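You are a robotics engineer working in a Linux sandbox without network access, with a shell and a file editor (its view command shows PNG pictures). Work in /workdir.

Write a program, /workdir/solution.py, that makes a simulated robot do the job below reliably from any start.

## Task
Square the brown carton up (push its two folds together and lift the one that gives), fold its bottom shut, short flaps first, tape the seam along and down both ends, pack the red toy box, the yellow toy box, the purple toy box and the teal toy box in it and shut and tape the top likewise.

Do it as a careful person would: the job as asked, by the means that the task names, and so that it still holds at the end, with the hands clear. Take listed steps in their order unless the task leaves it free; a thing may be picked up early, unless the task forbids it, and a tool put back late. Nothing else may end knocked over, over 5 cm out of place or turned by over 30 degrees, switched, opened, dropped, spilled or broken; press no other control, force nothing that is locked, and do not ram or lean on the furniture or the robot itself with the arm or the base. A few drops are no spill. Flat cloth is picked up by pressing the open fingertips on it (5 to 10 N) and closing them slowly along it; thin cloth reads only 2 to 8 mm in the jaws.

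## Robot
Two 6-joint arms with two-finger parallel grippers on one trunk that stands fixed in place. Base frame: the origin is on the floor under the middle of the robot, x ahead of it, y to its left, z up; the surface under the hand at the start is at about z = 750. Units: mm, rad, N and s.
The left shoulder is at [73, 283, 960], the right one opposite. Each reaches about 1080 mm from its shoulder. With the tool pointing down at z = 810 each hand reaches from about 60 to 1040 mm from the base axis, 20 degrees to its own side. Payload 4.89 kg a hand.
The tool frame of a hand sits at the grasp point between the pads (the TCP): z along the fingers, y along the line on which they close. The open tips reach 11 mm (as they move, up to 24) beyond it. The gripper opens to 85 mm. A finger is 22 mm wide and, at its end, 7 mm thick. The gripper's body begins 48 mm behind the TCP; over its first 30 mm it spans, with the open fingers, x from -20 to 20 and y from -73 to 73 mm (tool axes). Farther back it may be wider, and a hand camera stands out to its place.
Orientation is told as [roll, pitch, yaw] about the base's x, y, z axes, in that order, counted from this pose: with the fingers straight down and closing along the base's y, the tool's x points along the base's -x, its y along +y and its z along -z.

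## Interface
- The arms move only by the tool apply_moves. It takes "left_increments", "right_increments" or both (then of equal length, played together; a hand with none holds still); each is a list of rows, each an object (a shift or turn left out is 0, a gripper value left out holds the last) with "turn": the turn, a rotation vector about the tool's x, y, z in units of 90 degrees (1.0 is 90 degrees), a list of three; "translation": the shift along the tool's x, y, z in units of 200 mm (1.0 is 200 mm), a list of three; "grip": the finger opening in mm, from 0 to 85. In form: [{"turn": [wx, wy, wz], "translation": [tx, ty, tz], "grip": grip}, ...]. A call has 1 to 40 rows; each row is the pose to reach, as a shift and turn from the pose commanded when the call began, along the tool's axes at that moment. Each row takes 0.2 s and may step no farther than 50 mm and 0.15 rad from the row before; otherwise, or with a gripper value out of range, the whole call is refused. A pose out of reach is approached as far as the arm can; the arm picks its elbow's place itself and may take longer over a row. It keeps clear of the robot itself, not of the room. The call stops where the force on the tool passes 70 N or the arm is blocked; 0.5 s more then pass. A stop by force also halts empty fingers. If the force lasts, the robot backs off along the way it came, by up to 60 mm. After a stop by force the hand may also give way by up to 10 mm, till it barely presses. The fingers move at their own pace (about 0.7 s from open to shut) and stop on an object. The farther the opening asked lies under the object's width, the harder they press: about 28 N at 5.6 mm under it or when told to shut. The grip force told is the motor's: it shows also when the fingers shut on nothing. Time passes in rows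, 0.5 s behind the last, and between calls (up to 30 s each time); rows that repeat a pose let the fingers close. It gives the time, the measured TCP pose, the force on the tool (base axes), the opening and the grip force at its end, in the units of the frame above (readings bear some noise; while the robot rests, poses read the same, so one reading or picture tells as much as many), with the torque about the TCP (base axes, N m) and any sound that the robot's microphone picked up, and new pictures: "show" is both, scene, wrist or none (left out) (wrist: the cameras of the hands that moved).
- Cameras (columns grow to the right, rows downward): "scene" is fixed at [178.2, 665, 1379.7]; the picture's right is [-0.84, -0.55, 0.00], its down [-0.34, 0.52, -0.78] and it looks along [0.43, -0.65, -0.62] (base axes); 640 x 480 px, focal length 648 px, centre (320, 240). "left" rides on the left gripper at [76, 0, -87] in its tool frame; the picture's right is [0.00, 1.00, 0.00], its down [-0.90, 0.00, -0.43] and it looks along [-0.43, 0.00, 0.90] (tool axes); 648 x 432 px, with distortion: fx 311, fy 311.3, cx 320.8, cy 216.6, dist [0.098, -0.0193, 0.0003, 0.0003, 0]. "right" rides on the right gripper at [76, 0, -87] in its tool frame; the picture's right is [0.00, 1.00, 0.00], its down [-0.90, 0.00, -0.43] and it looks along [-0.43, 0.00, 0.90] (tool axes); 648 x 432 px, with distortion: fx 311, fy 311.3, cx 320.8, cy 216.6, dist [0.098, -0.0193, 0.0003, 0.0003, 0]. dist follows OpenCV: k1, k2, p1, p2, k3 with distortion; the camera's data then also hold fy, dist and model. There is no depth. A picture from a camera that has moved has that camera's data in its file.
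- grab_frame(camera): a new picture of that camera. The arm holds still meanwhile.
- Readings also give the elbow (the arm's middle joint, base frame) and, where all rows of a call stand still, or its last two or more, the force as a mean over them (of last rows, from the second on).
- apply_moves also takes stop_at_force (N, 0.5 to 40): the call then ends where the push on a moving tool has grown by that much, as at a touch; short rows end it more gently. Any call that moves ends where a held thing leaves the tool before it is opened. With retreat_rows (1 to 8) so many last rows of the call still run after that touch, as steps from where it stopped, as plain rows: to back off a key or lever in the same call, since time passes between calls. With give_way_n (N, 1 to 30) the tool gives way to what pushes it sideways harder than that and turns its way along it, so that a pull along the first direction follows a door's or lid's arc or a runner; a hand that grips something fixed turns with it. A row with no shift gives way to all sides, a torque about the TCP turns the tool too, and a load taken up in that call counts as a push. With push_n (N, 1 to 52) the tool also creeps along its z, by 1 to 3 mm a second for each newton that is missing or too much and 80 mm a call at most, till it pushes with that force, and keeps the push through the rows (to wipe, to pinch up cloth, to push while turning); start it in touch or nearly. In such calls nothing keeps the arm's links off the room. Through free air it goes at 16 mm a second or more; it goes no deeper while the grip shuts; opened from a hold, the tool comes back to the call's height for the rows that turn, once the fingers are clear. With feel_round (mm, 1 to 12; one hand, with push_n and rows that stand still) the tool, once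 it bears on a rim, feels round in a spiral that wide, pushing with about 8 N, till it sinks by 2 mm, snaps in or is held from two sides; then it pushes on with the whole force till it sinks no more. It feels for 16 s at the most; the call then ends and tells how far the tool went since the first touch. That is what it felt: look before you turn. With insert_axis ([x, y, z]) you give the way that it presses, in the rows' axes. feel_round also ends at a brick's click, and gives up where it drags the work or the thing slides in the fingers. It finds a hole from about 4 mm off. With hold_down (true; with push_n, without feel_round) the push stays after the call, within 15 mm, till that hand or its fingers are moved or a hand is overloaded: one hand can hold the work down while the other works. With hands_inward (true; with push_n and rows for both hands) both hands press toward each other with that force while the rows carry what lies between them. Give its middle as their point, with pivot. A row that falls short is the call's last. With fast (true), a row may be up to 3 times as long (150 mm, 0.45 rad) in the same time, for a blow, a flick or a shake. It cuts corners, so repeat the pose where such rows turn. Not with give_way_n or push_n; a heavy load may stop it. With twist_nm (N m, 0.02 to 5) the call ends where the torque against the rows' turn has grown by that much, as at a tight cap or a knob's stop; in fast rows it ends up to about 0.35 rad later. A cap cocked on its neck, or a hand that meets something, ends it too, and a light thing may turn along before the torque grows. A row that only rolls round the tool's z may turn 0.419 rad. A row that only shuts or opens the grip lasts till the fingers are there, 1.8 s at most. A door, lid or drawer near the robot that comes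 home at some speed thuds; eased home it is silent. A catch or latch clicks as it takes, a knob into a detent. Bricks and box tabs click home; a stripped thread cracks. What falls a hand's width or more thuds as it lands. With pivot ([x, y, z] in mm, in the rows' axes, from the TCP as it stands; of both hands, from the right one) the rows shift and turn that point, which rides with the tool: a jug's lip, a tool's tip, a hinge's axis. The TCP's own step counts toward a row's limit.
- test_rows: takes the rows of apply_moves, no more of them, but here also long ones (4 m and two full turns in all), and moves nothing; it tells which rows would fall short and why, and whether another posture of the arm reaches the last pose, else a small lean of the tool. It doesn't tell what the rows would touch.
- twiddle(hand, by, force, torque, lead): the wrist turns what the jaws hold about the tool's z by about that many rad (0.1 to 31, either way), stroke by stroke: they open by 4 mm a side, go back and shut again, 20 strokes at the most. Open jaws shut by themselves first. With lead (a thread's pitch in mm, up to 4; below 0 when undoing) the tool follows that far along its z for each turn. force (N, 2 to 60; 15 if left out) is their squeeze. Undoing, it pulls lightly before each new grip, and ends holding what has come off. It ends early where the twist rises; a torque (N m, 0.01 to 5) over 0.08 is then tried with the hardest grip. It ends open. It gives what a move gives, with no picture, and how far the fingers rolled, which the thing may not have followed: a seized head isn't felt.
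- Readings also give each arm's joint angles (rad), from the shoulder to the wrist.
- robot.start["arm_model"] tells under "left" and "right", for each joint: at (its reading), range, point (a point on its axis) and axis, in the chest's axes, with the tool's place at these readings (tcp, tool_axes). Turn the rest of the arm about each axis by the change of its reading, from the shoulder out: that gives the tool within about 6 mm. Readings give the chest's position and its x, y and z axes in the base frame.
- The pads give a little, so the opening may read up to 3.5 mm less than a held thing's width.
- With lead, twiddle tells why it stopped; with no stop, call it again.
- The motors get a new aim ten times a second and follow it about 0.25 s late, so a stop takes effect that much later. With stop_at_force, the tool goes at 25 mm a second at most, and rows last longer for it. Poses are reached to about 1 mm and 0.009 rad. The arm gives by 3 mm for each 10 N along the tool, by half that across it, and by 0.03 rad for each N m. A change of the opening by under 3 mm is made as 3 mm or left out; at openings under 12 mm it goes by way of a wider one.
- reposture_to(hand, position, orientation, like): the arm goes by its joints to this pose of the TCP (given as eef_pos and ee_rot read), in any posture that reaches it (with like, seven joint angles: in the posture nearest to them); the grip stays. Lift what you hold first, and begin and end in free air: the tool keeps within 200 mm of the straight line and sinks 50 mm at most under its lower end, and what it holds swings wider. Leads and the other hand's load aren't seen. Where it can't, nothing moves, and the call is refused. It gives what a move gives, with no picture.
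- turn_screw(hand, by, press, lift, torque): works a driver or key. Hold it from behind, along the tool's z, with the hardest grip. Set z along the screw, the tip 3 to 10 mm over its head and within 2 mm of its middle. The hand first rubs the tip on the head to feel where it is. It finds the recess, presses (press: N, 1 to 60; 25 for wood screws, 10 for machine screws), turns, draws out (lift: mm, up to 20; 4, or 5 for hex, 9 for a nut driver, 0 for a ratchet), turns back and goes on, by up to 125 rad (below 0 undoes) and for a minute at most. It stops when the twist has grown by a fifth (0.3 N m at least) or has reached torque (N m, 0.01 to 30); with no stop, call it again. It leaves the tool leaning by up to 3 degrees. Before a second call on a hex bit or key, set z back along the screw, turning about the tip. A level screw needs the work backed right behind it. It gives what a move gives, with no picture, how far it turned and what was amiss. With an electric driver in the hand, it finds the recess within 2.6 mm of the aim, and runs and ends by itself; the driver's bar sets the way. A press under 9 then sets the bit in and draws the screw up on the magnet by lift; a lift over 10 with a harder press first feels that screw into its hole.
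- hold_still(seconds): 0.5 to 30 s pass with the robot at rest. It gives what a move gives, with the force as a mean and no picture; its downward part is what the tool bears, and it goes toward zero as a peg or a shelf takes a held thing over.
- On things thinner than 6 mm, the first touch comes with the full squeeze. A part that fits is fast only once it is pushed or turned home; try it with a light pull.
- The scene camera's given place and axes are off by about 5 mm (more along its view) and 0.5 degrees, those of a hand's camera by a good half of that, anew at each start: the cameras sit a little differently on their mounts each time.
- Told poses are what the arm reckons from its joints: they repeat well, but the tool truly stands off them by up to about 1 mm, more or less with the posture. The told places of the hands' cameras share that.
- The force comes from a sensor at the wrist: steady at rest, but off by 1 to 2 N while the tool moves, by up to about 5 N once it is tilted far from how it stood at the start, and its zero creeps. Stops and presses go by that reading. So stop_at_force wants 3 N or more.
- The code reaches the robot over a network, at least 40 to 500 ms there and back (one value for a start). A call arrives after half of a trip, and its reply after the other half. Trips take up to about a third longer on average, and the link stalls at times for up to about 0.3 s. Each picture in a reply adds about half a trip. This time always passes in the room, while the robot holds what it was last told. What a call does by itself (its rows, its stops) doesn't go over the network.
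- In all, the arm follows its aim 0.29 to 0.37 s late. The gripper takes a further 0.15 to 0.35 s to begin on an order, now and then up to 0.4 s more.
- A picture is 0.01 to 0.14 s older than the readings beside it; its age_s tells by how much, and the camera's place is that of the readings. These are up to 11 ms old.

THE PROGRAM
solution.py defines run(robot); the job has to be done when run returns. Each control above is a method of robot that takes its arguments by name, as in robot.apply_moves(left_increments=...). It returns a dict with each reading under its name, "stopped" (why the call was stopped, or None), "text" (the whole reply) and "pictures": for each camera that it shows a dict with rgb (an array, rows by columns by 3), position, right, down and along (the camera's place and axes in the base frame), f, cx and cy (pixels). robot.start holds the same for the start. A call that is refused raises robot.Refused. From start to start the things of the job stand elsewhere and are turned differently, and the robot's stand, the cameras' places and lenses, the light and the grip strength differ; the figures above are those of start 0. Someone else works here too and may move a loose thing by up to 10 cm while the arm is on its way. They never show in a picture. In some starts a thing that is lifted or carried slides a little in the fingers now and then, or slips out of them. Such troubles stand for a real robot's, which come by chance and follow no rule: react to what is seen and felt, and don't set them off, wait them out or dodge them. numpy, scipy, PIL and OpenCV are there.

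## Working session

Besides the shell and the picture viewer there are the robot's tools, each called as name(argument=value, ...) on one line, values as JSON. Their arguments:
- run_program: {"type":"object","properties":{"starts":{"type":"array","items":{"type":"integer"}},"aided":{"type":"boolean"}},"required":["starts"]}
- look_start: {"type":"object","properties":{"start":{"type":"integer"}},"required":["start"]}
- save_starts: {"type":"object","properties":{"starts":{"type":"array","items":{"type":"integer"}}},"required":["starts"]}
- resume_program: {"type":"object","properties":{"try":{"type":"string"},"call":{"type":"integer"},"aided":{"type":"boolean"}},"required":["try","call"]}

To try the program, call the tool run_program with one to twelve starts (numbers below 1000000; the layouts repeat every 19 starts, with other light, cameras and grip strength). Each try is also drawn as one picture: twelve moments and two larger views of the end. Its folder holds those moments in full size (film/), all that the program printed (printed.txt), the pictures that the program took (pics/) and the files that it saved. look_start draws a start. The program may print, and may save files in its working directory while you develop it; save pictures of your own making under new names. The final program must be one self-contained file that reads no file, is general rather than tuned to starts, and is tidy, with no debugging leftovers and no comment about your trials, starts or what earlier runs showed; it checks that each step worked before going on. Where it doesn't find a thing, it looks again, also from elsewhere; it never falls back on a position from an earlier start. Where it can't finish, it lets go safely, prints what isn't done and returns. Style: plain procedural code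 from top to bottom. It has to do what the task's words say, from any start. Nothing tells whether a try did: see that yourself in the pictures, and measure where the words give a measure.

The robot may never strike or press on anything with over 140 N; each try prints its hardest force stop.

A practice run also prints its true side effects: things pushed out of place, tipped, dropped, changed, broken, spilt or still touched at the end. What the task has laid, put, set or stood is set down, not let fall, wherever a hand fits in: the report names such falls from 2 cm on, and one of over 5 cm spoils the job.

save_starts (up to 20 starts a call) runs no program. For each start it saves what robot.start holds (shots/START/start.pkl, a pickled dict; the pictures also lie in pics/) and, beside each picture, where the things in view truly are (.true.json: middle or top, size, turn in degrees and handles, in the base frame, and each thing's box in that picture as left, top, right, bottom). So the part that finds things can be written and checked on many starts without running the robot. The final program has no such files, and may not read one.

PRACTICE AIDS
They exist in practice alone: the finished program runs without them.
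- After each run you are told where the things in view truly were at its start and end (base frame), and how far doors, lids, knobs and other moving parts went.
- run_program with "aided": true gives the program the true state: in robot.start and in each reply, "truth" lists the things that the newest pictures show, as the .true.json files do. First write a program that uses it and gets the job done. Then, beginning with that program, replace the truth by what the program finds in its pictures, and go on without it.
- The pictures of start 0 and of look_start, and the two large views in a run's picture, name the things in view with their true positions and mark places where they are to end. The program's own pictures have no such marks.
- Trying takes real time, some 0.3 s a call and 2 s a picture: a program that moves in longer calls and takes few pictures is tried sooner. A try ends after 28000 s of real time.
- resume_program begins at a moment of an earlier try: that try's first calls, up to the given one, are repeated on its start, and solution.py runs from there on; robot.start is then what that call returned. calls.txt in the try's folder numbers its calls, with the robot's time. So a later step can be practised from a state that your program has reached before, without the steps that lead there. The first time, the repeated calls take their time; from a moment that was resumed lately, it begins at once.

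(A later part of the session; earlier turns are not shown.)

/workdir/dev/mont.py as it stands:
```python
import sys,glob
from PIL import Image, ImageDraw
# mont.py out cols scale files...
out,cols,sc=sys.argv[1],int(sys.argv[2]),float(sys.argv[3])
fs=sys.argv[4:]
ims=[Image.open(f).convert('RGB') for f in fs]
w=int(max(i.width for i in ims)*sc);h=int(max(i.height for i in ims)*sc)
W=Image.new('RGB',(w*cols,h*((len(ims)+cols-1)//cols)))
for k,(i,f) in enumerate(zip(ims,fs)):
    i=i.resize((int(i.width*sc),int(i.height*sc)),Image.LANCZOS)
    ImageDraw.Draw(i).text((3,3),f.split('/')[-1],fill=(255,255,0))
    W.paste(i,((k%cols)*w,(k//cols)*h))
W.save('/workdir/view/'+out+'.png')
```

run_program(starts=[65,66,67,68,69,70,73,75,79,92,98,117])

```text
start 65: the program ran to its end; ended at 1354 s after 595 calls; force stops 0; side effects: none; picture: runs/079_start65/film.png
truly, at the start (base frame, mm): brown carton middle [387.0, -110.0, 752.0], turned -90.0 degrees; red toy box middle [555.0, 46.0, 770.0], turned 6.0 degrees; brown carton inside top [342.0, -110.0, 828.0], turned -90.0 degrees; yellow toy box middle [300.0, 249.0, 770.0], turned 137.0 degrees; purple toy box middle [438.0, 100.0, 770.0], turned 4.0 degrees; teal toy box middle [506.0, 238.0, 770.0], turned -137.0 degrees; leaflet middle [721.0, -185.0, 883.0], turned -90.0 degrees; brown carton left top flap middle [472.0, -75.0, 758.0], turned to 0.0 degrees (shut 90.0, open 0.0); brown carton front top flap middle [476.0, -110.0, 752.0], turned to 0.0 degrees (shut 90.0, open 0.0); brown carton back top flap middle [476.0, -260.0, 761.0], turned to 0.0 degrees (shut 90.0, open 0.0); brown carton left wall middle [387.0, -75.0, 758.0], turned to 2.0 degrees (shut 90.0, open 0.0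); brown carton back wall middle [387.0, -260.0, 761.0], turned to 178.0 degrees (shut 90.0, open 0.0); brown carton left bottom flap middle [302.0, -75.0, 758.0], turned to 0.0 degrees (shut 90.0, open 0.0); brown carton front bottom flap middle [298.0, -110.0, 752.0], turned to 0.0 degrees (shut 90.0, open 0.0); brown carton back bottom flap middle [298.0, -260.0, 761.0], turned to 0.0 degrees (shut 90.0, open 0.0)
truly, at the end (base frame, mm): brown carton middle [518.0, -131.0, 802.0], turned -111.0 degrees; red tape gun middle [426.0, -516.0, 779.0], turned 10.0 degrees
truly, parts that move: brown carton left top flap turns from 90 (shut) to 0 (open) degrees: 0 at the start, 0 to 90 on the way, 89.7 at the end; brown carton front top flap turns from 90 (shut) to 0 (open) degrees: 0 at the start, 0 to 90.3 on the way, 90 at the end; brown carton back top flap turns from 90 (shut) to 0 (open) degrees: 0 at the start, 0 to 90.3 on the way, 90 at the end; brown carton left wall turns from 90 (shut) to 0 (open) degrees: 2 at the start, 2 to 135 on the way, 89.5 at the end; brown carton back wall turns from 90 (shut) to 0 (open) degrees: 178 at the start, 45 to 178 on the way, 90.5 at the end; brown carton left bottom flap turns from 90 (shut) to 0 (open) degrees: 0 at the start, 0 to 90.6 on the way, 89.7 at the end; brown carton front bottom flap turns from 90 (shut) to 0 (open) degrees: 0 at the start, 0 to 90.3 on the way, 89.9 at the end; brown carton back bottom flap turns from 90 (shut) to 0 (open) degrees: 0 at the start, -0.2 to 90.3 on the way, 90 at the end
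Done: find the things on the table
Done: square the carton up
Done: stand it bottom up
Done: fold its bottom shut
Done: tape its bottom
Done: put the tape gun back
Done: turn the carton over
Done: pack the red toy box
Done: pack the yellow toy box
Done: pack the purple toy box
Done: pack the teal toy box
Done: fold its top shut
Done: tape its top
Done: put the tape gun back

start 66: the program ran to its end; ended at 1410 s after 592 calls; force stops 0; side effects: none; picture: runs/079_start66/film.png
truly, at the start (base frame, mm): red toy box middle [670.0, 181.0, 770.0], turned 99.0 degrees; brown carton inside top [357.0, -67.0, 828.0], turned -98.0 degrees; purple toy box middle [495.0, 147.0, 770.0], turned -45.0 degrees; teal toy box middle [602.0, 314.0, 770.0], turned 74.0 degrees; leaflet middle [773.0, -161.0, 883.0], turned -87.0 degrees; brown carton front top flap middle [490.0, -85.0, 752.0], turned to 0.0 degrees (shut 90.0, open 0.0); brown carton left top flap middle [490.0, -49.0, 758.0], turned to 0.0 degrees (shut 90.0, open 0.0); brown carton back top flap middle [469.0, -233.0, 761.0], turned to 0.0 degrees (shut 90.0, open 0.0); brown carton right top flap middle [461.0, -268.0, 754.0], turned to -0.0 degrees (shut 90.0, open 0.0); brown carton left wall middle [406.0, -38.0, 758.0], turned to 2.0 degrees (shut 90.0, open 0.0); brown carton back wall middle [381.0, -221.0, 761.0], turned to 178.0 degrees (shut 90.0, open 0.0); brown carton right wall middle [376.0, -256.0, 754.0], turned to 2.0 degrees (shut 90.0, open 0.0); brown carton left bottom flap middle [322.0, -26.0, 758.0], turned to 0.0 degrees (shut 90.0, open 0.0); brown carton front bottom flap middle [314.0, -61.0, 752.0], turned to 0.0 degrees (shut 90.0, open 0.0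); brown carton back bottom flap middle [293.0, -209.0, 761.0], turned to 0.0 degrees (shut 90.0, open 0.0); red tape gun middle [466.0, -471.0, 779.0], turned 10.0 degrees
truly, at the end (base frame, mm): brown carton middle [523.0, -187.0, 802.0], turned -121.0 degrees; red tape gun middle [485.0, -468.0, 779.0], turned 9.0 degrees
truly, parts that move: brown carton front top flap turns from 90 (shut) to 0 (open) degrees: 0 at the start, -0.2 to 90.3 on the way, 90.3 at the end; brown carton left top flap turns from 90 (shut) to 0 (open) degrees: 0 at the start, 0 to 90.1 on the way, 90 at the end; brown carton back top flap turns from 90 (shut) to 0 (open) degrees: 0 at the start, 0 to 90.3 on the way, 90.3 at the end; brown carton right top flap turns from 90 (shut) to 0 (open) degrees: -0 at the start, -0 to 90 on the way, 90 at the end; brown carton left wall turns from 90 (shut) to 0 (open) degrees: 2 at the start, 2 to 135 on the way, 89.4 at the end; brown carton back wall turns from 90 (shut) to 0 (open) degrees: 178 at the start, 45 to 178 on the way, 90.6 at the end; brown carton right wall turns from 90 (shut) to 0 (open) degrees: 2 at the start, 2 to 135 on the way, 89.4 at the end; brown carton left bottom flap turns from 90 (shut) to 0 (open) degrees: 0 at the start, 0 to 90.8 on the way, 89.7 at the end
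Done: find the things on the table
Done: square the carton up
Done: stand it bottom up
Done: fold its bottom shut
Done: tape its bottom
Done: put the tape gun back
Done: turn the carton over
Done: pack the red toy box
Done: pack the yellow toy box
Done: pack the purple toy box
Done: pack the teal toy box
Done: fold its top shut
Done: tape its top
Done: put the tape gun back

start 67: the program ran to its end; ended at 1354 s after 588 calls; force stops 0; side effects: none; picture: runs/079_start67/film.png
truly, at the start (base frame, mm): red toy box middle [265.0, 10.0, 770.0], turned 22.0 degrees; brown carton inside top [299.0, -185.0, 828.0], turned -82.0 degrees; yellow toy box middle [477.0, 18.0, 770.0], turned 180.0 degrees; purple toy box middle [604.0, 97.0, 770.0], turned -120.0 degrees; teal toy box middle [466.0, 198.0, 770.0], turned 54.0 degrees; leaflet middle [675.0, -203.0, 883.0], turned -75.0 degrees; brown carton back top flap middle [453.0, -314.0, 761.0], turned to 0.0 degrees (shut 90.0, open 0.0); brown carton right top flap middle [454.0, -349.0, 754.0], turned to -0.0 degrees (shut 90.0, open 0.0); brown carton front top flap middle [431.0, -165.0, 752.0], turned to 0.0 degrees (shut 90.0, open 0.0); brown carton left top flap middle [422.0, -131.0, 758.0], turned to 0.0 degrees (shut 90.0, open 0.0); brown carton back wall middle [365.0, -327.0, 761.0], turned to 178.0 degrees (shut 90.0, open 0.0); brown carton right wall middle [370.0, -362.0, 754.0], turned to 2.0 degrees (shut 90.0, open 0.0)
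truly, at the end (base frame, mm): brown carton middle [484.0, -101.0, 802.0], turned -111.0 degrees; red tape gun middle [430.0, -571.0, 779.0], turned 9.0 degrees
truly, parts that move: brown carton back top flap turns from 90 (shut) to 0 (open) degrees: 0 at the start, 0 to 90.3 on the way, 90 at the end; brown carton right top flap turns from 90 (shut) to 0 (open) degrees: -0 at the start, -0 to 90 on the way, 89.7 at the end; brown carton front top flap turns from 90 (shut) to 0 (open) degrees: 0 at the start, -0.1 to 90.3 on the way, 90 at the end; brown carton left top flap turns from 90 (shut) to 0 (open) degrees: 0 at the start, 0 to 90.2 on the way, 89.7 at the end; brown carton back wall turns from 90 (shut) to 0 (open) degrees: 178 at the start, 45 to 178 on the way, 90.5 at the end; brown carton right wall turns from 90 (shut) to 0 (open) degrees: 2 at the start, 2 to 135 on the way, 89.5 at the end; brown carton back bottom flap turns from 90 (shut) to 0 (open) degrees: 0 at the start, 0 to 90.3 on the way, 90 at the end; brown carton right bottom flap turns from 90 (shut) to 0 (open) degrees: -0 at the start, -0 to 90.9 on the way, 89.7 at the end
Done: find the things on the table
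Done: square the carton up
Done: stand it bottom up
Done: fold its bottom shut
Done: tape its bottom
Done: put the tape gun back
Done: turn the carton over
Done: pack the red toy box
Done: pack the yellow toy box
Done: pack the purple toy box
Done: pack the teal toy box
Done: fold its top shut
Done: tape its top
Done: put the tape gun back

start 68: the program ran to its end; ended at 1288 s after 592 calls; force stops 0; side effects: none; picture: runs/079_start68/film.png
truly, at the start (base frame, mm): red toy box middle [446.0, 94.0, 770.0], turned 92.0 degrees; brown carton inside top [516.0, -128.0, 828.0], turned -81.0 degrees; yellow toy box middle [454.0, 290.0, 770.0], turned -174.0 degrees; purple toy box middle [594.0, 130.0, 770.0], turned 112.0 degrees; teal toy box middle [560.0, 254.0, 770.0], turned 172.0 degrees; brown carton left wall middle [555.0, -87.0, 758.0], turned to 2.0 degrees (shut 90.0, open 0.0); brown carton left bottom flap middle [471.0, -100.0, 758.0], turned to 0.0 degrees (shut 90.0, open 0.0); brown carton left top flap middle [639.0, -73.0, 758.0], turned to 0.0 degrees (shut 90.0, open 0.0); brown carton front bottom flap middle [472.0, -135.0, 752.0], turned to 0.0 degrees (shut 90.0, open 0.0); brown carton front top flap middle [648.0, -107.0, 752.0], turned to 0.0 degrees (shut 90.0, open 0.0); brown carton back wall middle [584.0, -269.0, 761.0], turned to 178.0 degrees (shut 90.0, open 0.0); brown carton back bottom flap middle [496.0, -283.0, 761.0], turned to 0.0 degrees (shut 90.0, open 0.0); brown carton back top flap middle [671.0, -256.0, 761.0], turned to 0.0 degrees (shut 90.0, open 0.0); leaflet middle [836.0, -131.0, 883.0], turned -82.0 degrees; brown carton right wall middle [589.0, -304.0, 754.0], turned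 to 2.0 degrees (shut 90.0, open 0.0); brown carton right bottom flap middle [505.0, -317.0, 754.0], turned to -0.0 degrees (shut 90.0, open 0.0)
truly, at the end (base frame, mm): brown carton middle [610.0, -255.0, 802.0], turned -120.0 degrees; red tape gun middle [534.0, -517.0, 779.0], turned 9.0 degrees; brown carton right top flap middle [507.0, -279.0, 849.0], turned to 89.7 degrees (shut 90.0, open 0.0); brown carton right wall middle [487.0, -312.0, 802.0], turned to 90.1 degrees (shut 90.0, open 0.0)
truly, parts that move: brown carton left wall turns from 90 (shut) to 0 (open) degrees: 2 at the start, 2 to 135 on the way, 90.1 at the end; brown carton left bottom flap turns from 90 (shut) to 0 (open) degrees: 0 at the start, 0 to 91.2 on the way, 89.7 at the end; brown carton left top flap turns from 90 (shut) to 0 (open) degrees: 0 at the start, 0 to 90 on the way, 89.7 at the end; brown carton front bottom flap turns from 90 (shut) to 0 (open) degrees: 0 at the start, 0 to 90.3 on the way, 90 at the end; brown carton front top flap turns from 90 (shut) to 0 (open) degrees: 0 at the start, 0 to 90.3 on the way, 90 at the end; brown carton back wall turns from 90 (shut) to 0 (open) degrees: 178 at the start, 45 to 178 on the way, 89.9 at the end; brown carton back bottom flap turns from 90 (shut) to 0 (open) degrees: 0 at the start, 0 to 90.3 on the way, 90 at the end; brown carton back top flap turns from 90 (shut) to 0 (open) degrees: 0 at the start, -0.1 to 90.3 on the way, 90 at the end
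Done: find the things on the table
Done: square the carton up
Done: stand it bottom up
Done: fold its bottom shut
Done: tape its bottom
Done: put the tape gun back
Done: turn the carton over
Done: pack the red toy box
Done: pack the yellow toy box
Done: pack the purple toy box
Done: pack the teal toy box
Done: fold its top shut
Done: tape its top
Done: put the tape gun back

start 69: the program ran to its end; ended at 1391 s after 609 calls; force stops 0; side effects: none; picture: runs/079_start69/film.png
truly, at the start (base frame, mm): brown carton middle [434.0, -29.0, 752.0], turned -69.0 degrees; red toy box middle [601.0, 167.0, 770.0], turned -44.0 degrees; brown carton inside top [392.0, -45.0, 828.0], turned -69.0 degrees; yellow toy box middle [619.0, 32.0, 770.0], turned -136.0 degrees; purple toy box middle [482.0, 322.0, 770.0], turned 144.0 degrees; teal toy box middle [351.0, 270.0, 770.0], turned 75.0 degrees; brown carton back top flap middle [571.0, -138.0, 761.0], turned to 0.0 degrees (shut 90.0, open 0.0); leaflet middle [799.0, -202.0, 883.0], turned -88.0 degrees; brown carton back wall middle [488.0, -169.0, 761.0], turned to 178.0 degrees (shut 90.0, open 0.0); brown carton front top flap middle [517.0, 3.0, 752.0], turned to 0.0 degrees (shut 90.0, open 0.0); brown carton left top flap middle [501.0, 34.0, 758.0], turned to 0.0 degrees (shut 90.0, open 0.0); brown carton back bottom flap middle [404.0, -201.0, 761.0], turned to 0.0 degrees (shut 90.0, open 0.0); brown carton left wall middle [422.0, 4.0, 758.0], turned to 2.0 degrees (shut 90.0, open 0.0); brown carton front bottom flap middle [351.0, -61.0, 752.0], turned to 0.0 degrees (shut 90.0, open 0.0); brown carton left bottom flap middle [342.0, -26.0, 758.0], turned to 0.0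 degrees (shut 90.0, open 0.0)
truly, at the end (base frame, mm): brown carton middle [536.0, -128.0, 802.0], turned -112.0 degrees; red tape gun middle [484.0, -519.0, 779.0], turned 10.0 degrees
truly, parts that move: brown carton back top flap turns from 90 (shut) to 0 (open) degrees: 0 at the start, -0.3 to 90.3 on the way, 90.2 at the end; brown carton back wall turns from 90 (shut) to 0 (open) degrees: 178 at the start, 45 to 178 on the way, 89.8 at the end; brown carton front top flap turns from 90 (shut) to 0 (open) degrees: 0 at the start, -0.3 to 90.3 on the way, 90.2 at the end; brown carton left top flap turns from 90 (shut) to 0 (open) degrees: 0 at the start, 0 to 90 on the way, 89.9 at the end; brown carton back bottom flap turns from 90 (shut) to 0 (open) degrees: 0 at the start, 0 to 90.3 on the way, 90 at the end; brown carton left wall turns from 90 (shut) to 0 (open) degrees: 2 at the start, 2 to 135 on the way, 90.2 at the end; brown carton front bottom flap turns from 90 (shut) to 0 (open) degrees: 0 at the start, 0 to 90.3 on the way, 90 at the end; brown carton left bottom flap turns from 90 (shut) to 0 (open) degrees: 0 at the start, 0 to 90.9 on the way, 89.7 at the end
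Done: find the things on the table
Done: square the carton up
Done: stand it bottom up
Done: fold its bottom shut
Done: tape its bottom
Done: put the tape gun back
Done: turn the carton over
Done: pack the red toy box
Trouble: the yellow toy box has been moved
Done: pack the yellow toy box
Done: pack the purple toy box
Done: pack the teal toy box
Done: fold its top shut
Done: tape its top
Done: put the tape gun back

start 70: the program ran to its end; ended at 1297 s after 600 calls; force stops 0; side effects: none; picture: runs/079_start70/film.png
truly, at the start (base frame, mm): brown carton middle [412.0, -62.0, 752.0], turned -80.0 degrees; red toy box middle [410.0, 137.0, 770.0], turned -122.0 degrees; brown carton inside top [368.0, -70.0, 828.0], turned -80.0 degrees; yellow toy box middle [337.0, 294.0, 770.0], turned 101.0 degrees; purple toy box middle [540.0, 225.0, 770.0], turned -178.0 degrees; teal toy box middle [280.0, 166.0, 770.0], turned -136.0 degrees; brown carton back top flap middle [525.0, -194.0, 761.0], turned to 0.0 degrees (shut 90.0, open 0.0); leaflet middle [768.0, -4.0, 883.0], turned -89.0 degrees; brown carton back wall middle [438.0, -209.0, 761.0], turned to 178.0 degrees (shut 90.0, open 0.0); brown carton front top flap middle [499.0, -46.0, 752.0], turned to 0.0 degrees (shut 90.0, open 0.0); brown carton left top flap middle [489.0, -12.0, 758.0], turned to 0.0 degrees (shut 90.0, open 0.0); brown carton left wall middle [405.0, -27.0, 758.0], turned to 2.0 degrees (shut 90.0, open 0.0); brown carton back bottom flap middle [351.0, -225.0, 761.0], turned to 0.0 degrees (shut 90.0, open 0.0); brown carton front bottom flap middle [324.0, -77.0, 752.0], turned to 0.0 degrees (shut 90.0, open 0.0); brown carton left bottom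 flap middle [322.0, -42.0, 758.0], turned to 0.0 degrees (shut 90.0, open 0.0)
truly, at the end (base frame, mm): brown carton middle [531.0, -174.0, 802.0], turned -121.0 degrees; red tape gun middle [429.0, -465.0, 779.0], turned 10.0 degrees
truly, parts that move: brown carton back top flap turns from 90 (shut) to 0 (open) degrees: 0 at the start, 0 to 90.3 on the way, 90 at the end; brown carton back wall turns from 90 (shut) to 0 (open) degrees: 178 at the start, 45 to 178 on the way, 90.5 at the end; brown carton front top flap turns from 90 (shut) to 0 (open) degrees: 0 at the start, 0 to 90.3 on the way, 90 at the end; brown carton left top flap turns from 90 (shut) to 0 (open) degrees: 0 at the start, 0 to 90.4 on the way, 89.7 at the end; brown carton left wall turns from 90 (shut) to 0 (open) degrees: 2 at the start, 2 to 135 on the way, 89.5 at the end; brown carton back bottom flap turns from 90 (shut) to 0 (open) degrees: 0 at the start, -0.3 to 90.3 on the way, 89.9 at the end; brown carton front bottom flap turns from 90 (shut) to 0 (open) degrees: 0 at the start, 0 to 90.3 on the way, 90 at the end; brown carton left bottom flap turns from 90 (shut) to 0 (open) degrees: 0 at the start, 0 to 91.4 on the way, 89.7 at the end
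Done: find the things on the table
Done: square the carton up
Done: stand it bottom up
Done: fold its bottom shut
Done: tape its bottom
Done: put the tape gun back
Done: turn the carton over
Done: pack the red toy box
Done: pack the yellow toy box
Done: pack the purple toy box
Done: pack the teal toy box
Done: fold its top shut
Done: tape its top
Done: put the tape gun back

start 73: the program ran to its end; ended at 547 s after 209 calls; force stops 0; side effects: none; picture: runs/079_start73/film.png
truly, at the start (base frame, mm): brown carton middle [737.0, -164.0, 752.0], turned -41.0 degrees; red toy box middle [537.0, -128.0, 770.0], turned -35.0 degrees; brown carton inside top [708.0, -198.0, 828.0], turned -41.0 degrees; yellow toy box middle [397.0, 3.0, 770.0], turned 156.0 degrees; purple toy box middle [622.0, 18.0, 770.0], turned -15.0 degrees; teal toy box middle [719.0, 171.0, 770.0], turned 132.0 degrees; brown carton front bottom flap middle [678.0, -231.0, 752.0], turned to 0.0 degrees (shut 90.0, open 0.0); brown carton left bottom flap middle [655.0, -205.0, 758.0], turned to 0.0 degrees (shut 90.0, open 0.0); brown carton back bottom flap middle [791.0, -330.0, 761.0], turned to 0.0 degrees (shut 90.0, open 0.0); brown carton left wall middle [711.0, -141.0, 758.0], turned to 2.0 degrees (shut 90.0, open 0.0); brown carton back wall middle [850.0, -263.0, 761.0], turned to 178.0 degrees (shut 90.0, open 0.0); brown carton left top flap middle [767.0, -77.0, 758.0], turned to 0.0 degrees (shut 90.0, open 0.0); brown carton front top flap middle [796.0, -97.0, 752.0], turned to 0.0 degrees (shut 90.0, open 0.0); brown carton back top flap middle [908.0, -196.0, 761.0], turned to 0.0 degrees (shut 90.0, open 0.0)
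truly, at the end (base frame, mm): brown carton middle [644.0, -231.0, 876.0], turned -30.0 degrees; red toy box middle [537.0, -128.0, 770.0], turned -35.0 degrees; brown carton inside top [682.0, -164.0, 921.0], turned -30.0 degrees; yellow toy box middle [397.0, 3.0, 770.0], turned 156.0 degrees; purple toy box middle [622.0, 18.0, 770.0], turned -15.0 degrees; teal toy box middle [719.0, 171.0, 770.0], turned 132.0 degrees
truly, parts that move: brown carton front bottom flap turns from 90 (shut) to 0 (open) degrees: 0 at the start, 0 to 0.1 on the way, 0.1 at the end; brown carton left bottom flap turns from 90 (shut) to 0 (open) degrees: 0 at the start, 0 to 0 on the way, 0 at the end; brown carton back bottom flap turns from 90 (shut) to 0 (open) degrees: 0 at the start, 0 to 0 on the way, 0 at the end; brown carton left wall turns from 90 (shut) to 0 (open) degrees: 2 at the start, 2 to 135 on the way, 89.2 at the end; brown carton back wall turns from 90 (shut) to 0 (open) degrees: 178 at the start, 45 to 178 on the way, 90.8 at the end; brown carton left top flap turns from 90 (shut) to 0 (open) degrees: 0 at the start, 0 to 0 on the way, 0 at the end; brown carton front top flap turns from 90 (shut) to 0 (open) degrees: 0 at the start, 0 to 0.2 on the way, 0.2 at the end; brown carton back top flap turns from 90 (shut) to 0 (open) degrees: 0 at the start, 0 to 0.1 on the way, 0.1 at the end
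Done: find the things on the table
Done: square the carton up
Done: stand it bottom up
Trouble: the right arm does not reach its way
Trouble: the right arm does not reach its way
Trouble: the right arm does not reach its way
Trouble: the right arm does not reach its way
Trouble: the right arm does not reach its way
Trouble: the right arm does not reach its way
Not done: fold its bottom shut; tape its bottom; put the tape gun back; turn the carton over; pack the red toy box; pack the yellow toy box; pack the purple toy box; pack the teal toy box; fold its top shut; tape its top; put the tape gun back

start 75: the program ran to its end; ended at 1525 s after 600 calls; force stops 0; side effects: none; picture: runs/079_start75/film.png
truly, at the start (base frame, mm): red toy box middle [481.0, 73.0, 770.0], turned -25.0 degrees; brown carton inside top [402.0, -99.0, 828.0], turned -101.0 degrees; yellow toy box middle [333.0, 246.0, 770.0], turned 55.0 degrees; purple toy box middle [636.0, 169.0, 770.0], turned 30.0 degrees; teal toy box middle [519.0, 245.0, 770.0], turned -30.0 degrees; leaflet middle [771.0, -185.0, 883.0], turned -90.0 degrees; brown carton left top flap middle [536.0, -89.0, 758.0], turned to 0.0 degrees (shut 90.0, open 0.0); brown carton front top flap middle [533.0, -125.0, 752.0], turned to 0.0 degrees (shut 90.0, open 0.0); brown carton left wall middle [453.0, -73.0, 758.0], turned to 2.0 degrees (shut 90.0, open 0.0); brown carton back top flap middle [504.0, -272.0, 761.0], turned to 0.0 degrees (shut 90.0, open 0.0); brown carton back wall middle [417.0, -255.0, 761.0], turned to 178.0 degrees (shut 90.0, open 0.0); brown carton left bottom flap middle [369.0, -57.0, 758.0], turned to 0.0 degrees (shut 90.0, open 0.0); brown carton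 right top flap middle [494.0, -306.0, 754.0], turned to -0.0 degrees (shut 90.0, open 0.0); brown carton front bottom flap middle [359.0, -91.0, 752.0], turned to 0.0 degrees (shut 90.0, open 0.0); brown carton right wall middle [410.0, -289.0, 754.0], turned to 2.0 degrees (shut 90.0, open 0.0); brown carton back bottom flap middle [330.0, -238.0, 761.0], turned to 0.0 degrees (shut 90.0, open 0.0)
truly, at the end (base frame, mm): brown carton middle [522.0, -225.0, 802.0], turned -122.0 degrees; red tape gun middle [475.0, -518.0, 779.0], turned 10.0 degrees; brown carton right top flap middle [417.0, -248.0, 849.0], turned to 89.7 degrees (shut 90.0, open 0.0); brown carton right wall middle [397.0, -281.0, 802.0], turned to 89.3 degrees (shut 90.0, open 0.0)
truly, parts that move: brown carton left top flap turns from 90 (shut) to 0 (open) degrees: 0 at the start, 0 to 90 on the way, 89.7 at the end; brown carton front top flap turns from 90 (shut) to 0 (open) degrees: 0 at the start, -0.3 to 90.3 on the way, 90 at the end; brown carton left wall turns from 90 (shut) to 0 (open) degrees: 2 at the start, 2 to 135 on the way, 89.3 at the end; brown carton back top flap turns from 90 (shut) to 0 (open) degrees: 0 at the start, 0 to 90.3 on the way, 90 at the end; brown carton back wall turns from 90 (shut) to 0 (open) degrees: 178 at the start, 45 to 178 on the way, 90.7 at the end; brown carton left bottom flap turns from 90 (shut) to 0 (open) degrees: 0 at the start, 0 to 90 on the way, 89.7 at the end; brown carton right top flap turns from 90 (shut) to 0 (open) degrees: -0 at the start, -0 to 90 on the way, 89.7 at the end; brown carton front bottom flap turns from 90 (shut) to 0 (open) degrees: 0 at the start, 0 to 90.3 on the way, 90 at the end
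Done: find the things on the table
Done: square the carton up
Done: stand it bottom up
Done: fold its bottom shut
Done: tape its bottom
Done: put the tape gun back
Done: turn the carton over
Done: pack the red toy box
Done: pack the yellow toy box
Done: pack the purple toy box
Done: pack the teal toy box
Done: fold its top shut
Done: tape its top
Done: put the tape gun back

start 79: the program ran to its end; ended at 1275 s after 490 calls; force stops 0; side effects: none; picture: runs/079_start79/film.png
truly, at the start (base frame, mm): brown carton middle [775.0, -152.0, 752.0], turned -75.0 degrees; red toy box middle [541.0, 104.0, 770.0], turned -135.0 degrees; brown carton inside top [732.0, -164.0, 828.0], turned -75.0 degrees; yellow toy box middle [677.0, 7.0, 770.0], turned -73.0 degrees; purple toy box middle [452.0, 15.0, 770.0], turned -52.0 degrees; teal toy box middle [504.0, 224.0, 770.0], turned -70.0 degrees; brown carton front bottom flap middle [689.0, -176.0, 752.0], turned to 0.0 degrees (shut 90.0, open 0.0); brown carton left bottom flap middle [684.0, -141.0, 758.0], turned to 0.0 degrees (shut 90.0, open 0.0); brown carton back bottom flap middle [729.0, -320.0, 761.0], turned to 0.0 degrees (shut 90.0, open 0.0); leaflet middle [926.0, 88.0, 883.0], turned -56.0 degrees; brown carton right bottom flap middle [742.0, -353.0, 754.0], turned to -0.0 degrees (shut 90.0, open 0.0); brown carton left wall middle [765.0, -118.0, 758.0], turned to 2.0 degrees (shut 90.0, open 0.0); brown carton back wall middle [814.0, -297.0, 761.0], turned to 178.0 degrees (shut 90.0, open 0.0); brown carton right wall middle [824.0, -331.0, 754.0], turned to 2.0 degrees (shut 90.0, open 0.0)
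truly, at the end (base frame, mm): brown carton middle [758.0, -233.0, 803.0], turned -61.0 degrees; red toy box middle [664.0, -224.0, 777.0], turned -151.0 degrees; brown carton inside top [690.0, -270.0, 758.0], turned -61.0 degrees; yellow toy box middle [715.0, -317.0, 777.0], turned 29.0 degrees; purple toy box middle [610.0, -126.0, 798.0], turned -139.0 degrees; teal toy box middle [504.0, 224.0, 770.0], turned -70.0 degrees
truly, parts that move: brown carton front bottom flap turns from 90 (shut) to 0 (open) degrees: 0 at the start, 0 to 90.3 on the way, 89.8 at the end; brown carton left bottom flap turns from 90 (shut) to 0 (open) degrees: 0 at the start, 0 to 90.7 on the way, 89.7 at the end; brown carton back bottom flap turns from 90 (shut) to 0 (open) degrees: 0 at the start, -0.1 to 90.3 on the way, 89.8 at the end; brown carton right bottom flap turns from 90 (shut) to 0 (open) degrees: -0 at the start, -0 to 90.8 on the way, 89.7 at the end; brown carton left wall turns from 90 (shut) to 0 (open) degrees: 2 at the start, 2 to 135 on the way, 90.2 at the end; brown carton back wall turns from 90 (shut) to 0 (open) degrees: 178 at the start, 45 to 178 on the way, 89.8 at the end; brown carton right wall turns from 90 (shut) to 0 (open) degrees: 2 at the start, 2 to 135 on the way, 90.2 at the end; brown carton left top flap turns from 90 (shut) to 0 (open) degrees: 0 at the start, 0 to 3.5 on the way, 1.5 at the end
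Done: find the things on the table
Done: square the carton up
Done: stand it bottom up
Done: fold its bottom shut
Done: tape its bottom
Done: put the tape gun back
Done: turn the carton over
Trouble: the red toy box has been moved
Done: pack the red toy box
Done: pack the yellow toy box
Done: pack the purple toy box
Trouble: an arm met something
Trouble: an arm met something
Trouble: an arm met something
Trouble: an arm met something
Trouble: an arm met something
Trouble: an arm met something
Not done: pack the teal toy box; fold its top shut; tape its top; put the tape gun back

start 92: the program ran to its end; ended at 1638 s after 642 calls; force stops 0; side effects: none; picture: runs/079_start92/film.png
truly, at the start (base frame, mm): brown carton middle [737.0, -164.0, 752.0], turned -41.0 degrees; red toy box middle [537.0, -128.0, 770.0], turned -35.0 degrees; brown carton inside top [708.0, -198.0, 828.0], turned -41.0 degrees; yellow toy box middle [397.0, 3.0, 770.0], turned 156.0 degrees; purple toy box middle [622.0, 18.0, 770.0], turned -15.0 degrees; teal toy box middle [719.0, 171.0, 770.0], turned 132.0 degrees; brown carton left bottom flap middle [655.0, -205.0, 758.0], turned to 0.0 degrees (shut 90.0, open 0.0); brown carton front bottom flap middle [678.0, -231.0, 752.0], turned to 0.0 degrees (shut 90.0, open 0.0); brown carton left wall middle [711.0, -141.0, 758.0], turned to 2.0 degrees (shut 90.0, open 0.0); brown carton back bottom flap middle [791.0, -330.0, 761.0], turned to 0.0 degrees (shut 90.0, open 0.0); brown carton left top flap middle [767.0, -77.0, 758.0], turned to 0.0 degrees (shut 90.0, open 0.0); brown carton right bottom flap middle [820.0, -350.0, 754.0], turned to -0.0 degrees (shut 90.0, open 0.0); brown carton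 back wall middle [850.0, -263.0, 761.0], turned to 178.0 degrees (shut 90.0, open 0.0); brown carton front top flap middle [796.0, -97.0, 752.0], turned to 0.0 degrees (shut 90.0, open 0.0)
truly, at the end (base frame, mm): brown carton middle [746.0, -39.0, 802.0], turned -43.0 degrees
truly, parts that move: brown carton left bottom flap turns from 90 (shut) to 0 (open) degrees: 0 at the start, 0 to 90.7 on the way, 89.7 at the end; brown carton front bottom flap turns from 90 (shut) to 0 (open) degrees: 0 at the start, 0 to 90.3 on the way, 89.8 at the end; brown carton left wall turns from 90 (shut) to 0 (open) degrees: 2 at the start, 2 to 135 on the way, 90 at the end; brown carton back bottom flap turns from 90 (shut) to 0 (open) degrees: 0 at the start, 0 to 90.3 on the way, 90 at the end; brown carton left top flap turns from 90 (shut) to 0 (open) degrees: 0 at the start, 0 to 90 on the way, 89.9 at the end; brown carton right bottom flap turns from 90 (shut) to 0 (open) degrees: -0 at the start, -0 to 91 on the way, 89.7 at the end; brown carton back wall turns from 90 (shut) to 0 (open) degrees: 178 at the start, 45 to 178 on the way, 90 at the end; brown carton front top flap turns from 90 (shut) to 0 (open) degrees: 0 at the start, -0.2 to 90.3 on the way, 90.2 at the end
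Done: find the things on the table
Done: square the carton up
Done: stand it bottom up
Done: fold its bottom shut
Done: tape its bottom
Done: put the tape gun back
Done: turn the carton over
Done: pack the red toy box
Done: pack the yellow toy box
Done: pack the purple toy box
Done: pack the teal toy box
Done: fold its top shut
Done: tape its top
Done: put the tape gun back

start 98: the program ran to its end; ended at 1518 s after 697 calls; force stops 0; side effects: carton gun on the floor; picture: runs/079_start98/film.png
truly, at the start (base frame, mm): brown carton middle [775.0, -152.0, 752.0], turned -75.0 degrees; red toy box middle [541.0, 104.0, 770.0], turned -135.0 degrees; brown carton inside top [732.0, -164.0, 828.0], turned -75.0 degrees; yellow toy box middle [677.0, 7.0, 770.0], turned -73.0 degrees; purple toy box middle [452.0, 15.0, 770.0], turned -52.0 degrees; teal toy box middle [504.0, 224.0, 770.0], turned -70.0 degrees; brown carton back bottom flap middle [729.0, -320.0, 761.0], turned to 0.0 degrees (shut 90.0, open 0.0); brown carton right bottom flap middle [742.0, -353.0, 754.0], turned to -0.0 degrees (shut 90.0, open 0.0); leaflet middle [926.0, 88.0, 883.0], turned -56.0 degrees; brown carton back wall middle [814.0, -297.0, 761.0], turned to 178.0 degrees (shut 90.0, open 0.0); brown carton front bottom flap middle [689.0, -176.0, 752.0], turned to 0.0 degrees (shut 90.0, open 0.0); brown carton left bottom flap middle [684.0, -141.0, 758.0], turned to 0.0 degrees (shut 90.0, open 0.0); brown carton back top flap middle [900.0, -273.0, 761.0], turned to 0.0 degrees (shut 90.0, open 0.0); brown carton left wall middle [765.0, -118.0, 758.0], turned to 2.0 degrees (shut 90.0, open 0.0); brown carton front top flap middle [860.0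, -129.0, 752.0], turned to 0.0 degrees (shut 90.0, open 0.0); brown carton left top flap middle [847.0, -96.0, 758.0], turned to 0.0 degrees (shut 90.0, open 0.0)
truly, at the end (base frame, mm): brown carton middle [739.0, -64.0, 803.0], turned -45.0 degrees; teal toy box middle [724.0, -156.0, 817.0], turned 46.0 degrees
truly, parts that move: brown carton back bottom flap turns from 90 (shut) to 0 (open) degrees: 0 at the start, 0 to 90.3 on the way, 89.9 at the end; brown carton right bottom flap turns from 90 (shut) to 0 (open) degrees: -0 at the start, -0 to 91.1 on the way, 89.7 at the end; brown carton back wall turns from 90 (shut) to 0 (open) degrees: 178 at the start, 45 to 178 on the way, 89.9 at the end; brown carton front bottom flap turns from 90 (shut) to 0 (open) degrees: 0 at the start, 0 to 90.3 on the way, 89.9 at the end; brown carton left bottom flap turns from 90 (shut) to 0 (open) degrees: 0 at the start, 0 to 91.2 on the way, 89.7 at the end; brown carton back top flap turns from 90 (shut) to 0 (open) degrees: 0 at the start, -0.1 to 88 on the way, 41.4 at the end; brown carton left wall turns from 90 (shut) to 0 (open) degrees: 2 at the start, 2 to 135 on the way, 90.1 at the end; brown carton front top flap turns from 90 (shut) to 0 (open) degrees: 0 at the start, -0.5 to 85.3 on the way, 38 at the end
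Done: find the things on the table
Done: square the carton up
Done: stand it bottom up
Done: fold its bottom shut
Done: tape its bottom
Done: put the tape gun back
Done: turn the carton over
Done: pack the red toy box
Done: pack the yellow toy box
Done: pack the purple toy box
Done: pack the teal toy box
Done: fold its top shut
Trouble: the tape gun slipped out of the fingers
Trouble: the arms have no room where they are to go
Trouble: the arms have no room where they are to go
Trouble: the tape gun is nowhere to be seen
Trouble: the arms have no room where they are to go
Trouble: the tape gun is nowhere to be seen
Trouble: the arms have no room where they are to go
Trouble: the tape gun is nowhere to be seen
Trouble: the arms have no room where they are to go
Trouble: the tape gun is nowhere to be seen
Trouble: the arms have no room where they are to go
Not done: tape its top; put the tape gun back

start 117: the program ran to its end; ended at 1528 s after 607 calls; force stops 0; side effects: none; picture: runs/079_start117/film.png
truly, at the start (base frame, mm): brown carton middle [775.0, -152.0, 752.0], turned -75.0 degrees; red toy box middle [541.0, 104.0, 770.0], turned -135.0 degrees; brown carton inside top [732.0, -164.0, 828.0], turned -75.0 degrees; yellow toy box middle [677.0, 7.0, 770.0], turned -73.0 degrees; purple toy box middle [452.0, 15.0, 770.0], turned -52.0 degrees; teal toy box middle [504.0, 224.0, 770.0], turned -70.0 degrees; brown carton back bottom flap middle [729.0, -320.0, 761.0], turned to 0.0 degrees (shut 90.0, open 0.0); brown carton back wall middle [814.0, -297.0, 761.0], turned to 178.0 degrees (shut 90.0, open 0.0); brown carton front bottom flap middle [689.0, -176.0, 752.0], turned to 0.0 degrees (shut 90.0, open 0.0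); brown carton left bottom flap middle [684.0, -141.0, 758.0], turned to 0.0 degrees (shut 90.0, open 0.0); brown carton left wall middle [765.0, -118.0, 758.0], turned to 2.0 degrees (shut 90.0, open 0.0); brown carton back top flap middle [900.0, -273.0, 761.0], turned to 0.0 degrees (shut 90.0, open 0.0); leaflet middle [926.0, 88.0, 883.0], turned -56.0 degrees; brown carton front top flap middle [860.0, -129.0, 752.0], turned to 0.0 degrees (shut 90.0, open 0.0); brown carton left top flap middle [847.0, -96.0, 758.0], turned to 0.0 degrees (shut 90.0, open 0.0); red tape gun middle [1016.0, -428.0, 779.0], turned 55.0 degrees
truly, at the end (base frame, mm): brown carton middle [728.0, -39.0, 802.0], turned -45.0 degrees
truly, parts that move: brown carton back bottom flap turns from 90 (shut) to 0 (open) degrees: 0 at the start, 0 to 90.3 on the way, 90 at the end; brown carton back wall turns from 90 (shut) to 0 (open) degrees: 178 at the start, 45 to 178 on the way, 89.8 at the end; brown carton front bottom flap turns from 90 (shut) to 0 (open) degrees: 0 at the start, 0 to 90.3 on the way, 90 at the end; brown carton left bottom flap turns from 90 (shut) to 0 (open) degrees: 0 at the start, 0 to 90.7 on the way, 89.7 at the end; brown carton left wall turns from 90 (shut) to 0 (open) degrees: 2 at the start, 2 to 135 on the way, 90.2 at the end; brown carton back top flap turns from 90 (shut) to 0 (open) degrees: 0 at the start, -0.1 to 90.3 on the way, 89.7 at the end; brown carton front top flap turns from 90 (shut) to 0 (open) degrees: 0 at the start, 0 to 90.3 on the way, 90.2 at the end; brown carton left top flap turns from 90 (shut) to 0 (open) degrees: 0 at the start, 0 to 90 on the way, 89.9 at the end
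Done: find the things on the table
Done: square the carton up
Done: stand it bottom up
Done: fold its bottom shut
Done: tape its bottom
Done: put the tape gun back
Done: turn the carton over
Done: pack the red toy box
Done: pack the yellow toy box
Done: pack the purple toy box
Done: pack the teal toy box
Done: fold its top shut
Done: tape its top
Done: put the tape gun back
```

```bash
cd /workdir; f=runs/079_start73/log.txt; L=$(grep -n "does not reach" $f | head -1 | cut -d: -f1); sed -n "$((L-14)),$((L+12))p" $f | cut -c1-250; grep "here \|best " $f | tr '\n' ' '
```

```text
      here -168
      best 7 [ 683.6 -163.6  876. ] 150
#103 t251 beside | L 741,-38,936 F2,0,2 w0 | R 737,-379,936 F-1,1,-0 w0
#104 t255 near | L 740,-68,886 F2,1,2 w0 | R 737,-351,886 F-1,1,-1 w0
#105 t257 squeeze | L 740,-75,886 e2/0.1 F2,6,2 w0 | R 737,-342,886 e2/0.3 F-0,-4,-1 w0
#106 t261 turn | L 565,-102,895 e2/0.3 F-5,6,0 w0 | R 797,-236,896 e3/0.3 F8,-3,1 w0
#107 t263 set down | L 565,-102,886 e3/0.1 F-3,4,4 w0 | R 797,-236,887 e4/0.3 F8,-2,4 w0
#108 t265 loose | L 559,-98,886 F2,1,1 w0 | R 802,-239,885 F1,1,2 w0
#109 t266 free | L 533,-83,935 F2,1,-0 w0 | R 828,-254,935 F2,1,1 w0
      route 1 room 5 of -6 look at carton
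#110 t270 look at carton | L 487,-111,1076 F1,1,2 w85 | R 786,-340,1076 F1,0,2 w85
      carton 0 0.96/834
      route 1 room -14 of -16 over short
#113 t276 over short | L 566,-78,1046 F0,1,1 w0 | R 803,-227,1052 F1,0,1 w0 TXT right hand out of reach, approached as far as the arm can: row 15 (row 15: joint 3 at its end (1 is at the shoulder); short by 17.0 mm and 0.0 rad)
TROUBLE the right arm does not reach its way
#114 t278  | L 559,-81,1071 F1,0,1 w0 | R 772,-245,1070 F1,1,2 w0
#115 t279  | R 783,-255,1103 F1,0,1 w0 TXT right hand out of reach, approached as far as the arm can: row 3 (row 3: joint 3 at its end (1 is at the shoulder); short by 9.0 mm and 0.0 rad)
#116 t281  | L 541,-72,1111 F1,0,1 w0
#118 t287  | L 319,579,1118 e3/0.3 F0,-0,0 w0 | R 320,-579,1119 F0,0,-0 w0
#120 t295 look at carton | L 487,-112,1076 F1,1,1 w85 | R 785,-340,1076 F0,1,2 w85
      carton 0 0.96/838 0.89/651 0.94/762 0.89/691 0.91/610
      lid 0 [-1.3 -1.6]
#123 t302 lookout | L 392,170,1154 F0,-0,-1 w85 | R 392,-400,1155 F0,0,-0 w85
#127 t309 look at carton | L 488,-111,1076 F1,1,1 w85 | R 785,-340,1075 F1,0,1 w85
      carton 0 0.96/838
      here 9
      best 14 [ 684.3 -164.2  876. ] 150
      here -89       best 26 [ 803.6 -203.6  750. ] -80       here 25       here -53       best 17 [ 743.6 -203.6  828. ] -90       here -168       best 7 [ 683.6 -163.6  876. ] 150       here 9       best 14 [ 684.3 -164.2  876. ] 150       here 9       best 14 [ 684.1 -164.1  876. ] 150       here 9       best 14 [ 684.3 -164.3  876. ] 150       here 9       best 14 [ 684.1 -164.3  876. ] 150       here 9       best 14 [ 683.9 -164.1  876. ] 150 
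```

```bash
cd /workdir; f=runs/079_start79/log.txt; L=$(grep -n "turn the carton over" $f | head -1 | cut -d: -f1); sed -n "$((L)),\$p" $f | grep -v "lookout\|look down\|look at carton\|shut\|lift\|near toy\|over toy\| open\| out " | head -75 | cut -c1-150
```

```text
==== #273 t720 cpu50 turn the carton over
      carton 0 0.96/734
      here -23
      best 17 [ 635.4 -156.6  803. ] -50
#281 t742 beside | L 611,-38,863 F0,1,-1 w0 | R 730,-357,863 F1,1,0 w0
#282 t746 near | L 620,-66,813 F-0,1,-2 w0 | R 719,-330,813 F2,1,-0 w0
#283 t748 squeeze | L 623,-72,813 e3/0.2 F-3,9,-1 w0 | R 717,-324,814 e4/0.3 F4,-6,-1 w0
#284 t751 turn | L 545,-58,823 e2/0.2 F-5,9,-2 w0 | R 718,-263,824 e4/0.5 F8,-5,-1 w0
#285 t753 set down | L 545,-59,813 e3/0.3 F-5,7,1 w0 | R 718,-263,814 e4/0.5 F8,-6,-1 w0
#286 t755 loose | L 541,-53,813 F-0,1,-2 w0 | R 722,-267,813 F2,1,-0 w0
#287 t757 free | L 521,-30,863 F-0,2,-2 w0 | R 740,-290,863 F2,2,-1 w0
      carton 0 0.97/733
      found red 0.95 540,105,45 
      found red 0.00 420,295,-2 
TROUBLE the red toy box has been moved
#298 t785  | R 320,-580,1164 F1,1,0 w85
#299 t787  | L 554,91,896 F1,-1,-2 w72
#301 t794  | L 319,580,1120 F1,-0,-2 w72 | R 320,-580,1118 F0,1,0 w85
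      GLANCE
      found red 0.97 604,158,44 
      carton 0 0.97/730
      here 15
      best 20 [ 634.5 -155.9  803. ] -50
      found red 0.97 602,160,43 
      found red 0.95 602,159,43 
#316 t833 down | L 616,146,780 F1,-0,-1 w72
#319 t842 to carton | L 719,-47,1026 F1,-0,-2 w51
#320 t844 over carton | L 616,-135,1026 F1,0,-2 w51
#322 t855 in | L 613,-131,807 F1,-1,-2 w51
#323 t857 free | L 613,-131,807 F1,-1,-2 w51
      felt 8.6 at 23.4
      inside 4468
==== #337 t886 cpu57 pack the red toy box
      carton 0 0.97/737
      here 15
      best 20 [ 634.3 -155.7  803. ] 131
      found yellow 0.94 670,17,96 
      found yellow 0.94 669,15,97 
#352 t925 down | L 690,19,781 F1,-0,-2 w72
#356 t938 to carton | L 550,-265,1026 F1,0,-1 w51
#357 t940 over carton | L 652,-177,1026 F1,0,-3 w51
#359 t951 in | L 655,-181,806 F1,-0,-2 w51
#360 t952 free | L 655,-181,807 F1,0,-2 w51
      felt 8.5 at 23.1
      inside 4600
==== #374 t981 cpu60 pack the yellow toy box
      carton 0 0.97/733
      here 28
      found purple 0.95 451,15,129 
      found purple 0.97 451,13,129 
#389 t1019 down | L 467,27,780 F1,-0,-0 w72
#394 t1036 to carton | L 719,-46,1027 F1,2,-1 w51
#395 t1039 over carton | L 616,-133,1026 F1,1,-1 w51
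#397 t1048 in | L 614,-131,858 e12/0.8 F1,2,19 w51
#398 t1050 free | L 614,-131,857 e11/0.8 F1,2,18 w51
#399 t1052 free | L 614,-131,857 e3/0.6 F3,-1,4 w51
      felt 9.9 at -2.7
      inside 2610
==== #407 t1069 cpu61 pack the purple toy box
      carton 0 0.80/847
      carton 0 0.93/672
      here -85
      best 46 [675.4 -96.6 803. ] -90
#419 t1096 beside | L 603,-123,867 e5/0.7 F1,1,6 w0 | R 766,-421,863 F2,1,-0 w0
#420 t1097 near | L 605,-125,868 F-1,1,4 w0 | R 765,-418,849 F2,1,-0 w0 STOP row 3 (left hand): touch; the commanded pose now lies on the row's line, 
TROUBLE an arm met something
#421 t1099  | R 767,-454,876 F1,1,-1 w0
#422 t1101  | L 575,-103,890 e2/0.7 F1,2,-2 w0
#424 t1108  | L 323,578,1127 e8/0.7 F0,-0,-1 w0 | R 319,-579,1119 F1,1,0 w0
      carton 0 0.93/676
      here -85
      best 46 [675.4 -96.6 803. ] -90
#432 t1129 beside | L 603,-123,867 e5/0.2 F-1,2,13 w0 | R 766,-422,863 F1,1,-1 w0
#433 t1131 near | L 605,-125,867 F-0,1,6 w0 | R 763,-418,847 F1,1,-0 w0 STOP row 3 (left hand): touch; the commanded pose now lies on the row's line, 
TROUBLE an arm met something
```

```bash
cd /workdir; f=runs/079_start98/log.txt; L=$(grep -n "gun slipped" $f | head -1 | cut -d: -f1); sed -n "$((L-9)),$((L+3))p" $f | cut -c1-200
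```

```text
      best 23 [ 684.5 -116.6  803. ] 135
#520 t1164 look down | L 319,580,1120 F-0,-1,-0 w85 | R 866,-397,1036 F0,-2,0 w85
      found gun 0.90 1022,-415,54 
#522 t1168 over gun | R 997,-480,868 F1,-2,0 w55
      found gun 0.60 1023,-418,54 
#525 t1174 down | R 997,-481,778 F2,-0,-0 w55
#526 t1176 shut | R 997,-481,778 F1,-1,-0 w22
#527 t1179 lift | R 999,-478,848 F2,-1,-5 w22
#528 t1182 show | L 336,542,1124 F0,-0,-1 w85 | R 934,-454,1127 F2,-1,-1 w0 STOP row 13 (right hand): the held thing left the tool; [sync] TXT heard: thud
TROUBLE the tape gun slipped out of the fingers
#529 t1184  | R 918,-475,1164 F1,-0,-1 w0
#530 t1185  | L 333,543,1170 F-0,-0,-1 w85
#531 t1190  | L 320,579,1121 F0,-0,-0 w85 | R 320,-580,1120 F0,-1,-1 w0
```

```bash
cd /workdir; f=runs/079_start79/log.txt; L=$(grep -n "pack the yellow" $f | head -1 | cut -d: -f1); sed -n "$((L+1)),$((L+24))p" $f | cut -c1-170; ls runs/079_start79/pics | grep png | awk -F_ '$1>=370 && $1<=412' | tr '\n' ' '; ls runs/079_start79/film
```

```text
#375 t986 lookout | L 392,170,1155 F1,-0,-2 w85 | R 391,-400,1154 F0,-0,0 w85
#379 t994 look at carton | L 466,-41,1003 F-0,1,-1 w85 | R 722,-339,1004 F1,1,-0 w85
      carton 0 0.97/733
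      here 28
#382 t1000 look down | L 429,12,1070 F1,0,-2 w85 | R 320,-580,1119 F1,1,0 w85
      found purple 0.95 451,15,129 
#385 t1008 over toy | L 466,27,940 F0,-1,-2 w72
#386 t1013 near toy | L 466,27,850 F1,-0,-1 w72
      found purple 0.97 451,13,129 
#389 t1019 down | L 467,27,780 F1,-0,-0 w72
#390 t1022 shut | L 467,27,780 F0,-1,-0 w51
#391 t1024 lift | L 467,26,810 F1,0,-2 w51
#394 t1036 to carton | L 719,-46,1027 F1,2,-1 w51
#395 t1039 over carton | L 616,-133,1026 F1,1,-1 w51
#397 t1048 in | L 614,-131,858 e12/0.8 F1,2,19 w51
#398 t1050 free | L 614,-131,857 e11/0.8 F1,2,18 w51
#399 t1052 free | L 614,-131,857 e3/0.6 F3,-1,4 w51
      felt 9.9 at -2.7
#404 t1061 open | L 614,-131,857 e9/0.7 F1,-0,-0 w62
#405 t1064 out | L 613,-131,982 F0,0,-2 w62
#406 t1069 look down | L 666,-129,1036 F0,-1,-2 w85 | R 320,-579,1119 F0,1,0 w85
      inside 2610
==== #407 t1069 cpu61 pack the purple toy box
#408 t1073 lookout | L 391,170,1155 F0,-1,-2 w85 | R 392,-400,1155 F1,0,-0 w85
382_left.png 385_scene.png 386_left.png 387_right.png 389_left.png 390_right.png 392_left.png 397_left.png 00_0s.png
01_55s.png
02_117s.png
03_169s.png
04_276s.png
05_419s.png
06_636s.png
07_768s.png
08_891s.png
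09_1039s.png
10_1147s.png
11_1275s.png
```

```bash
cd /workdir; d=runs/079_start79; ls $d/pics | grep png | awk -F_ '$1>=355 && $1<=385' | tr '\n' ' '; tail -n +1 $d/calls.txt | sed -n '378,382p;405,408p' | cut -c1-100; python3 dev/mont.py a 2 0.75 $d/film/08_891s.png $d/film/09_1039s.png $d/pics/382_left.png $d/pics/385_scene.png
```

```text
359_left.png 382_left.png 385_scene.png 378 987.1 s grab_frame
379 993.5 s apply_moves
380 993.9 s grab_frame
381 994.5 s grab_frame
382 1000.1 s apply_moves
405 1063.9 s apply_moves
406 1069.0 s apply_moves
407 1069.4 s grab_frame
408 1073.4 s apply_moves
```

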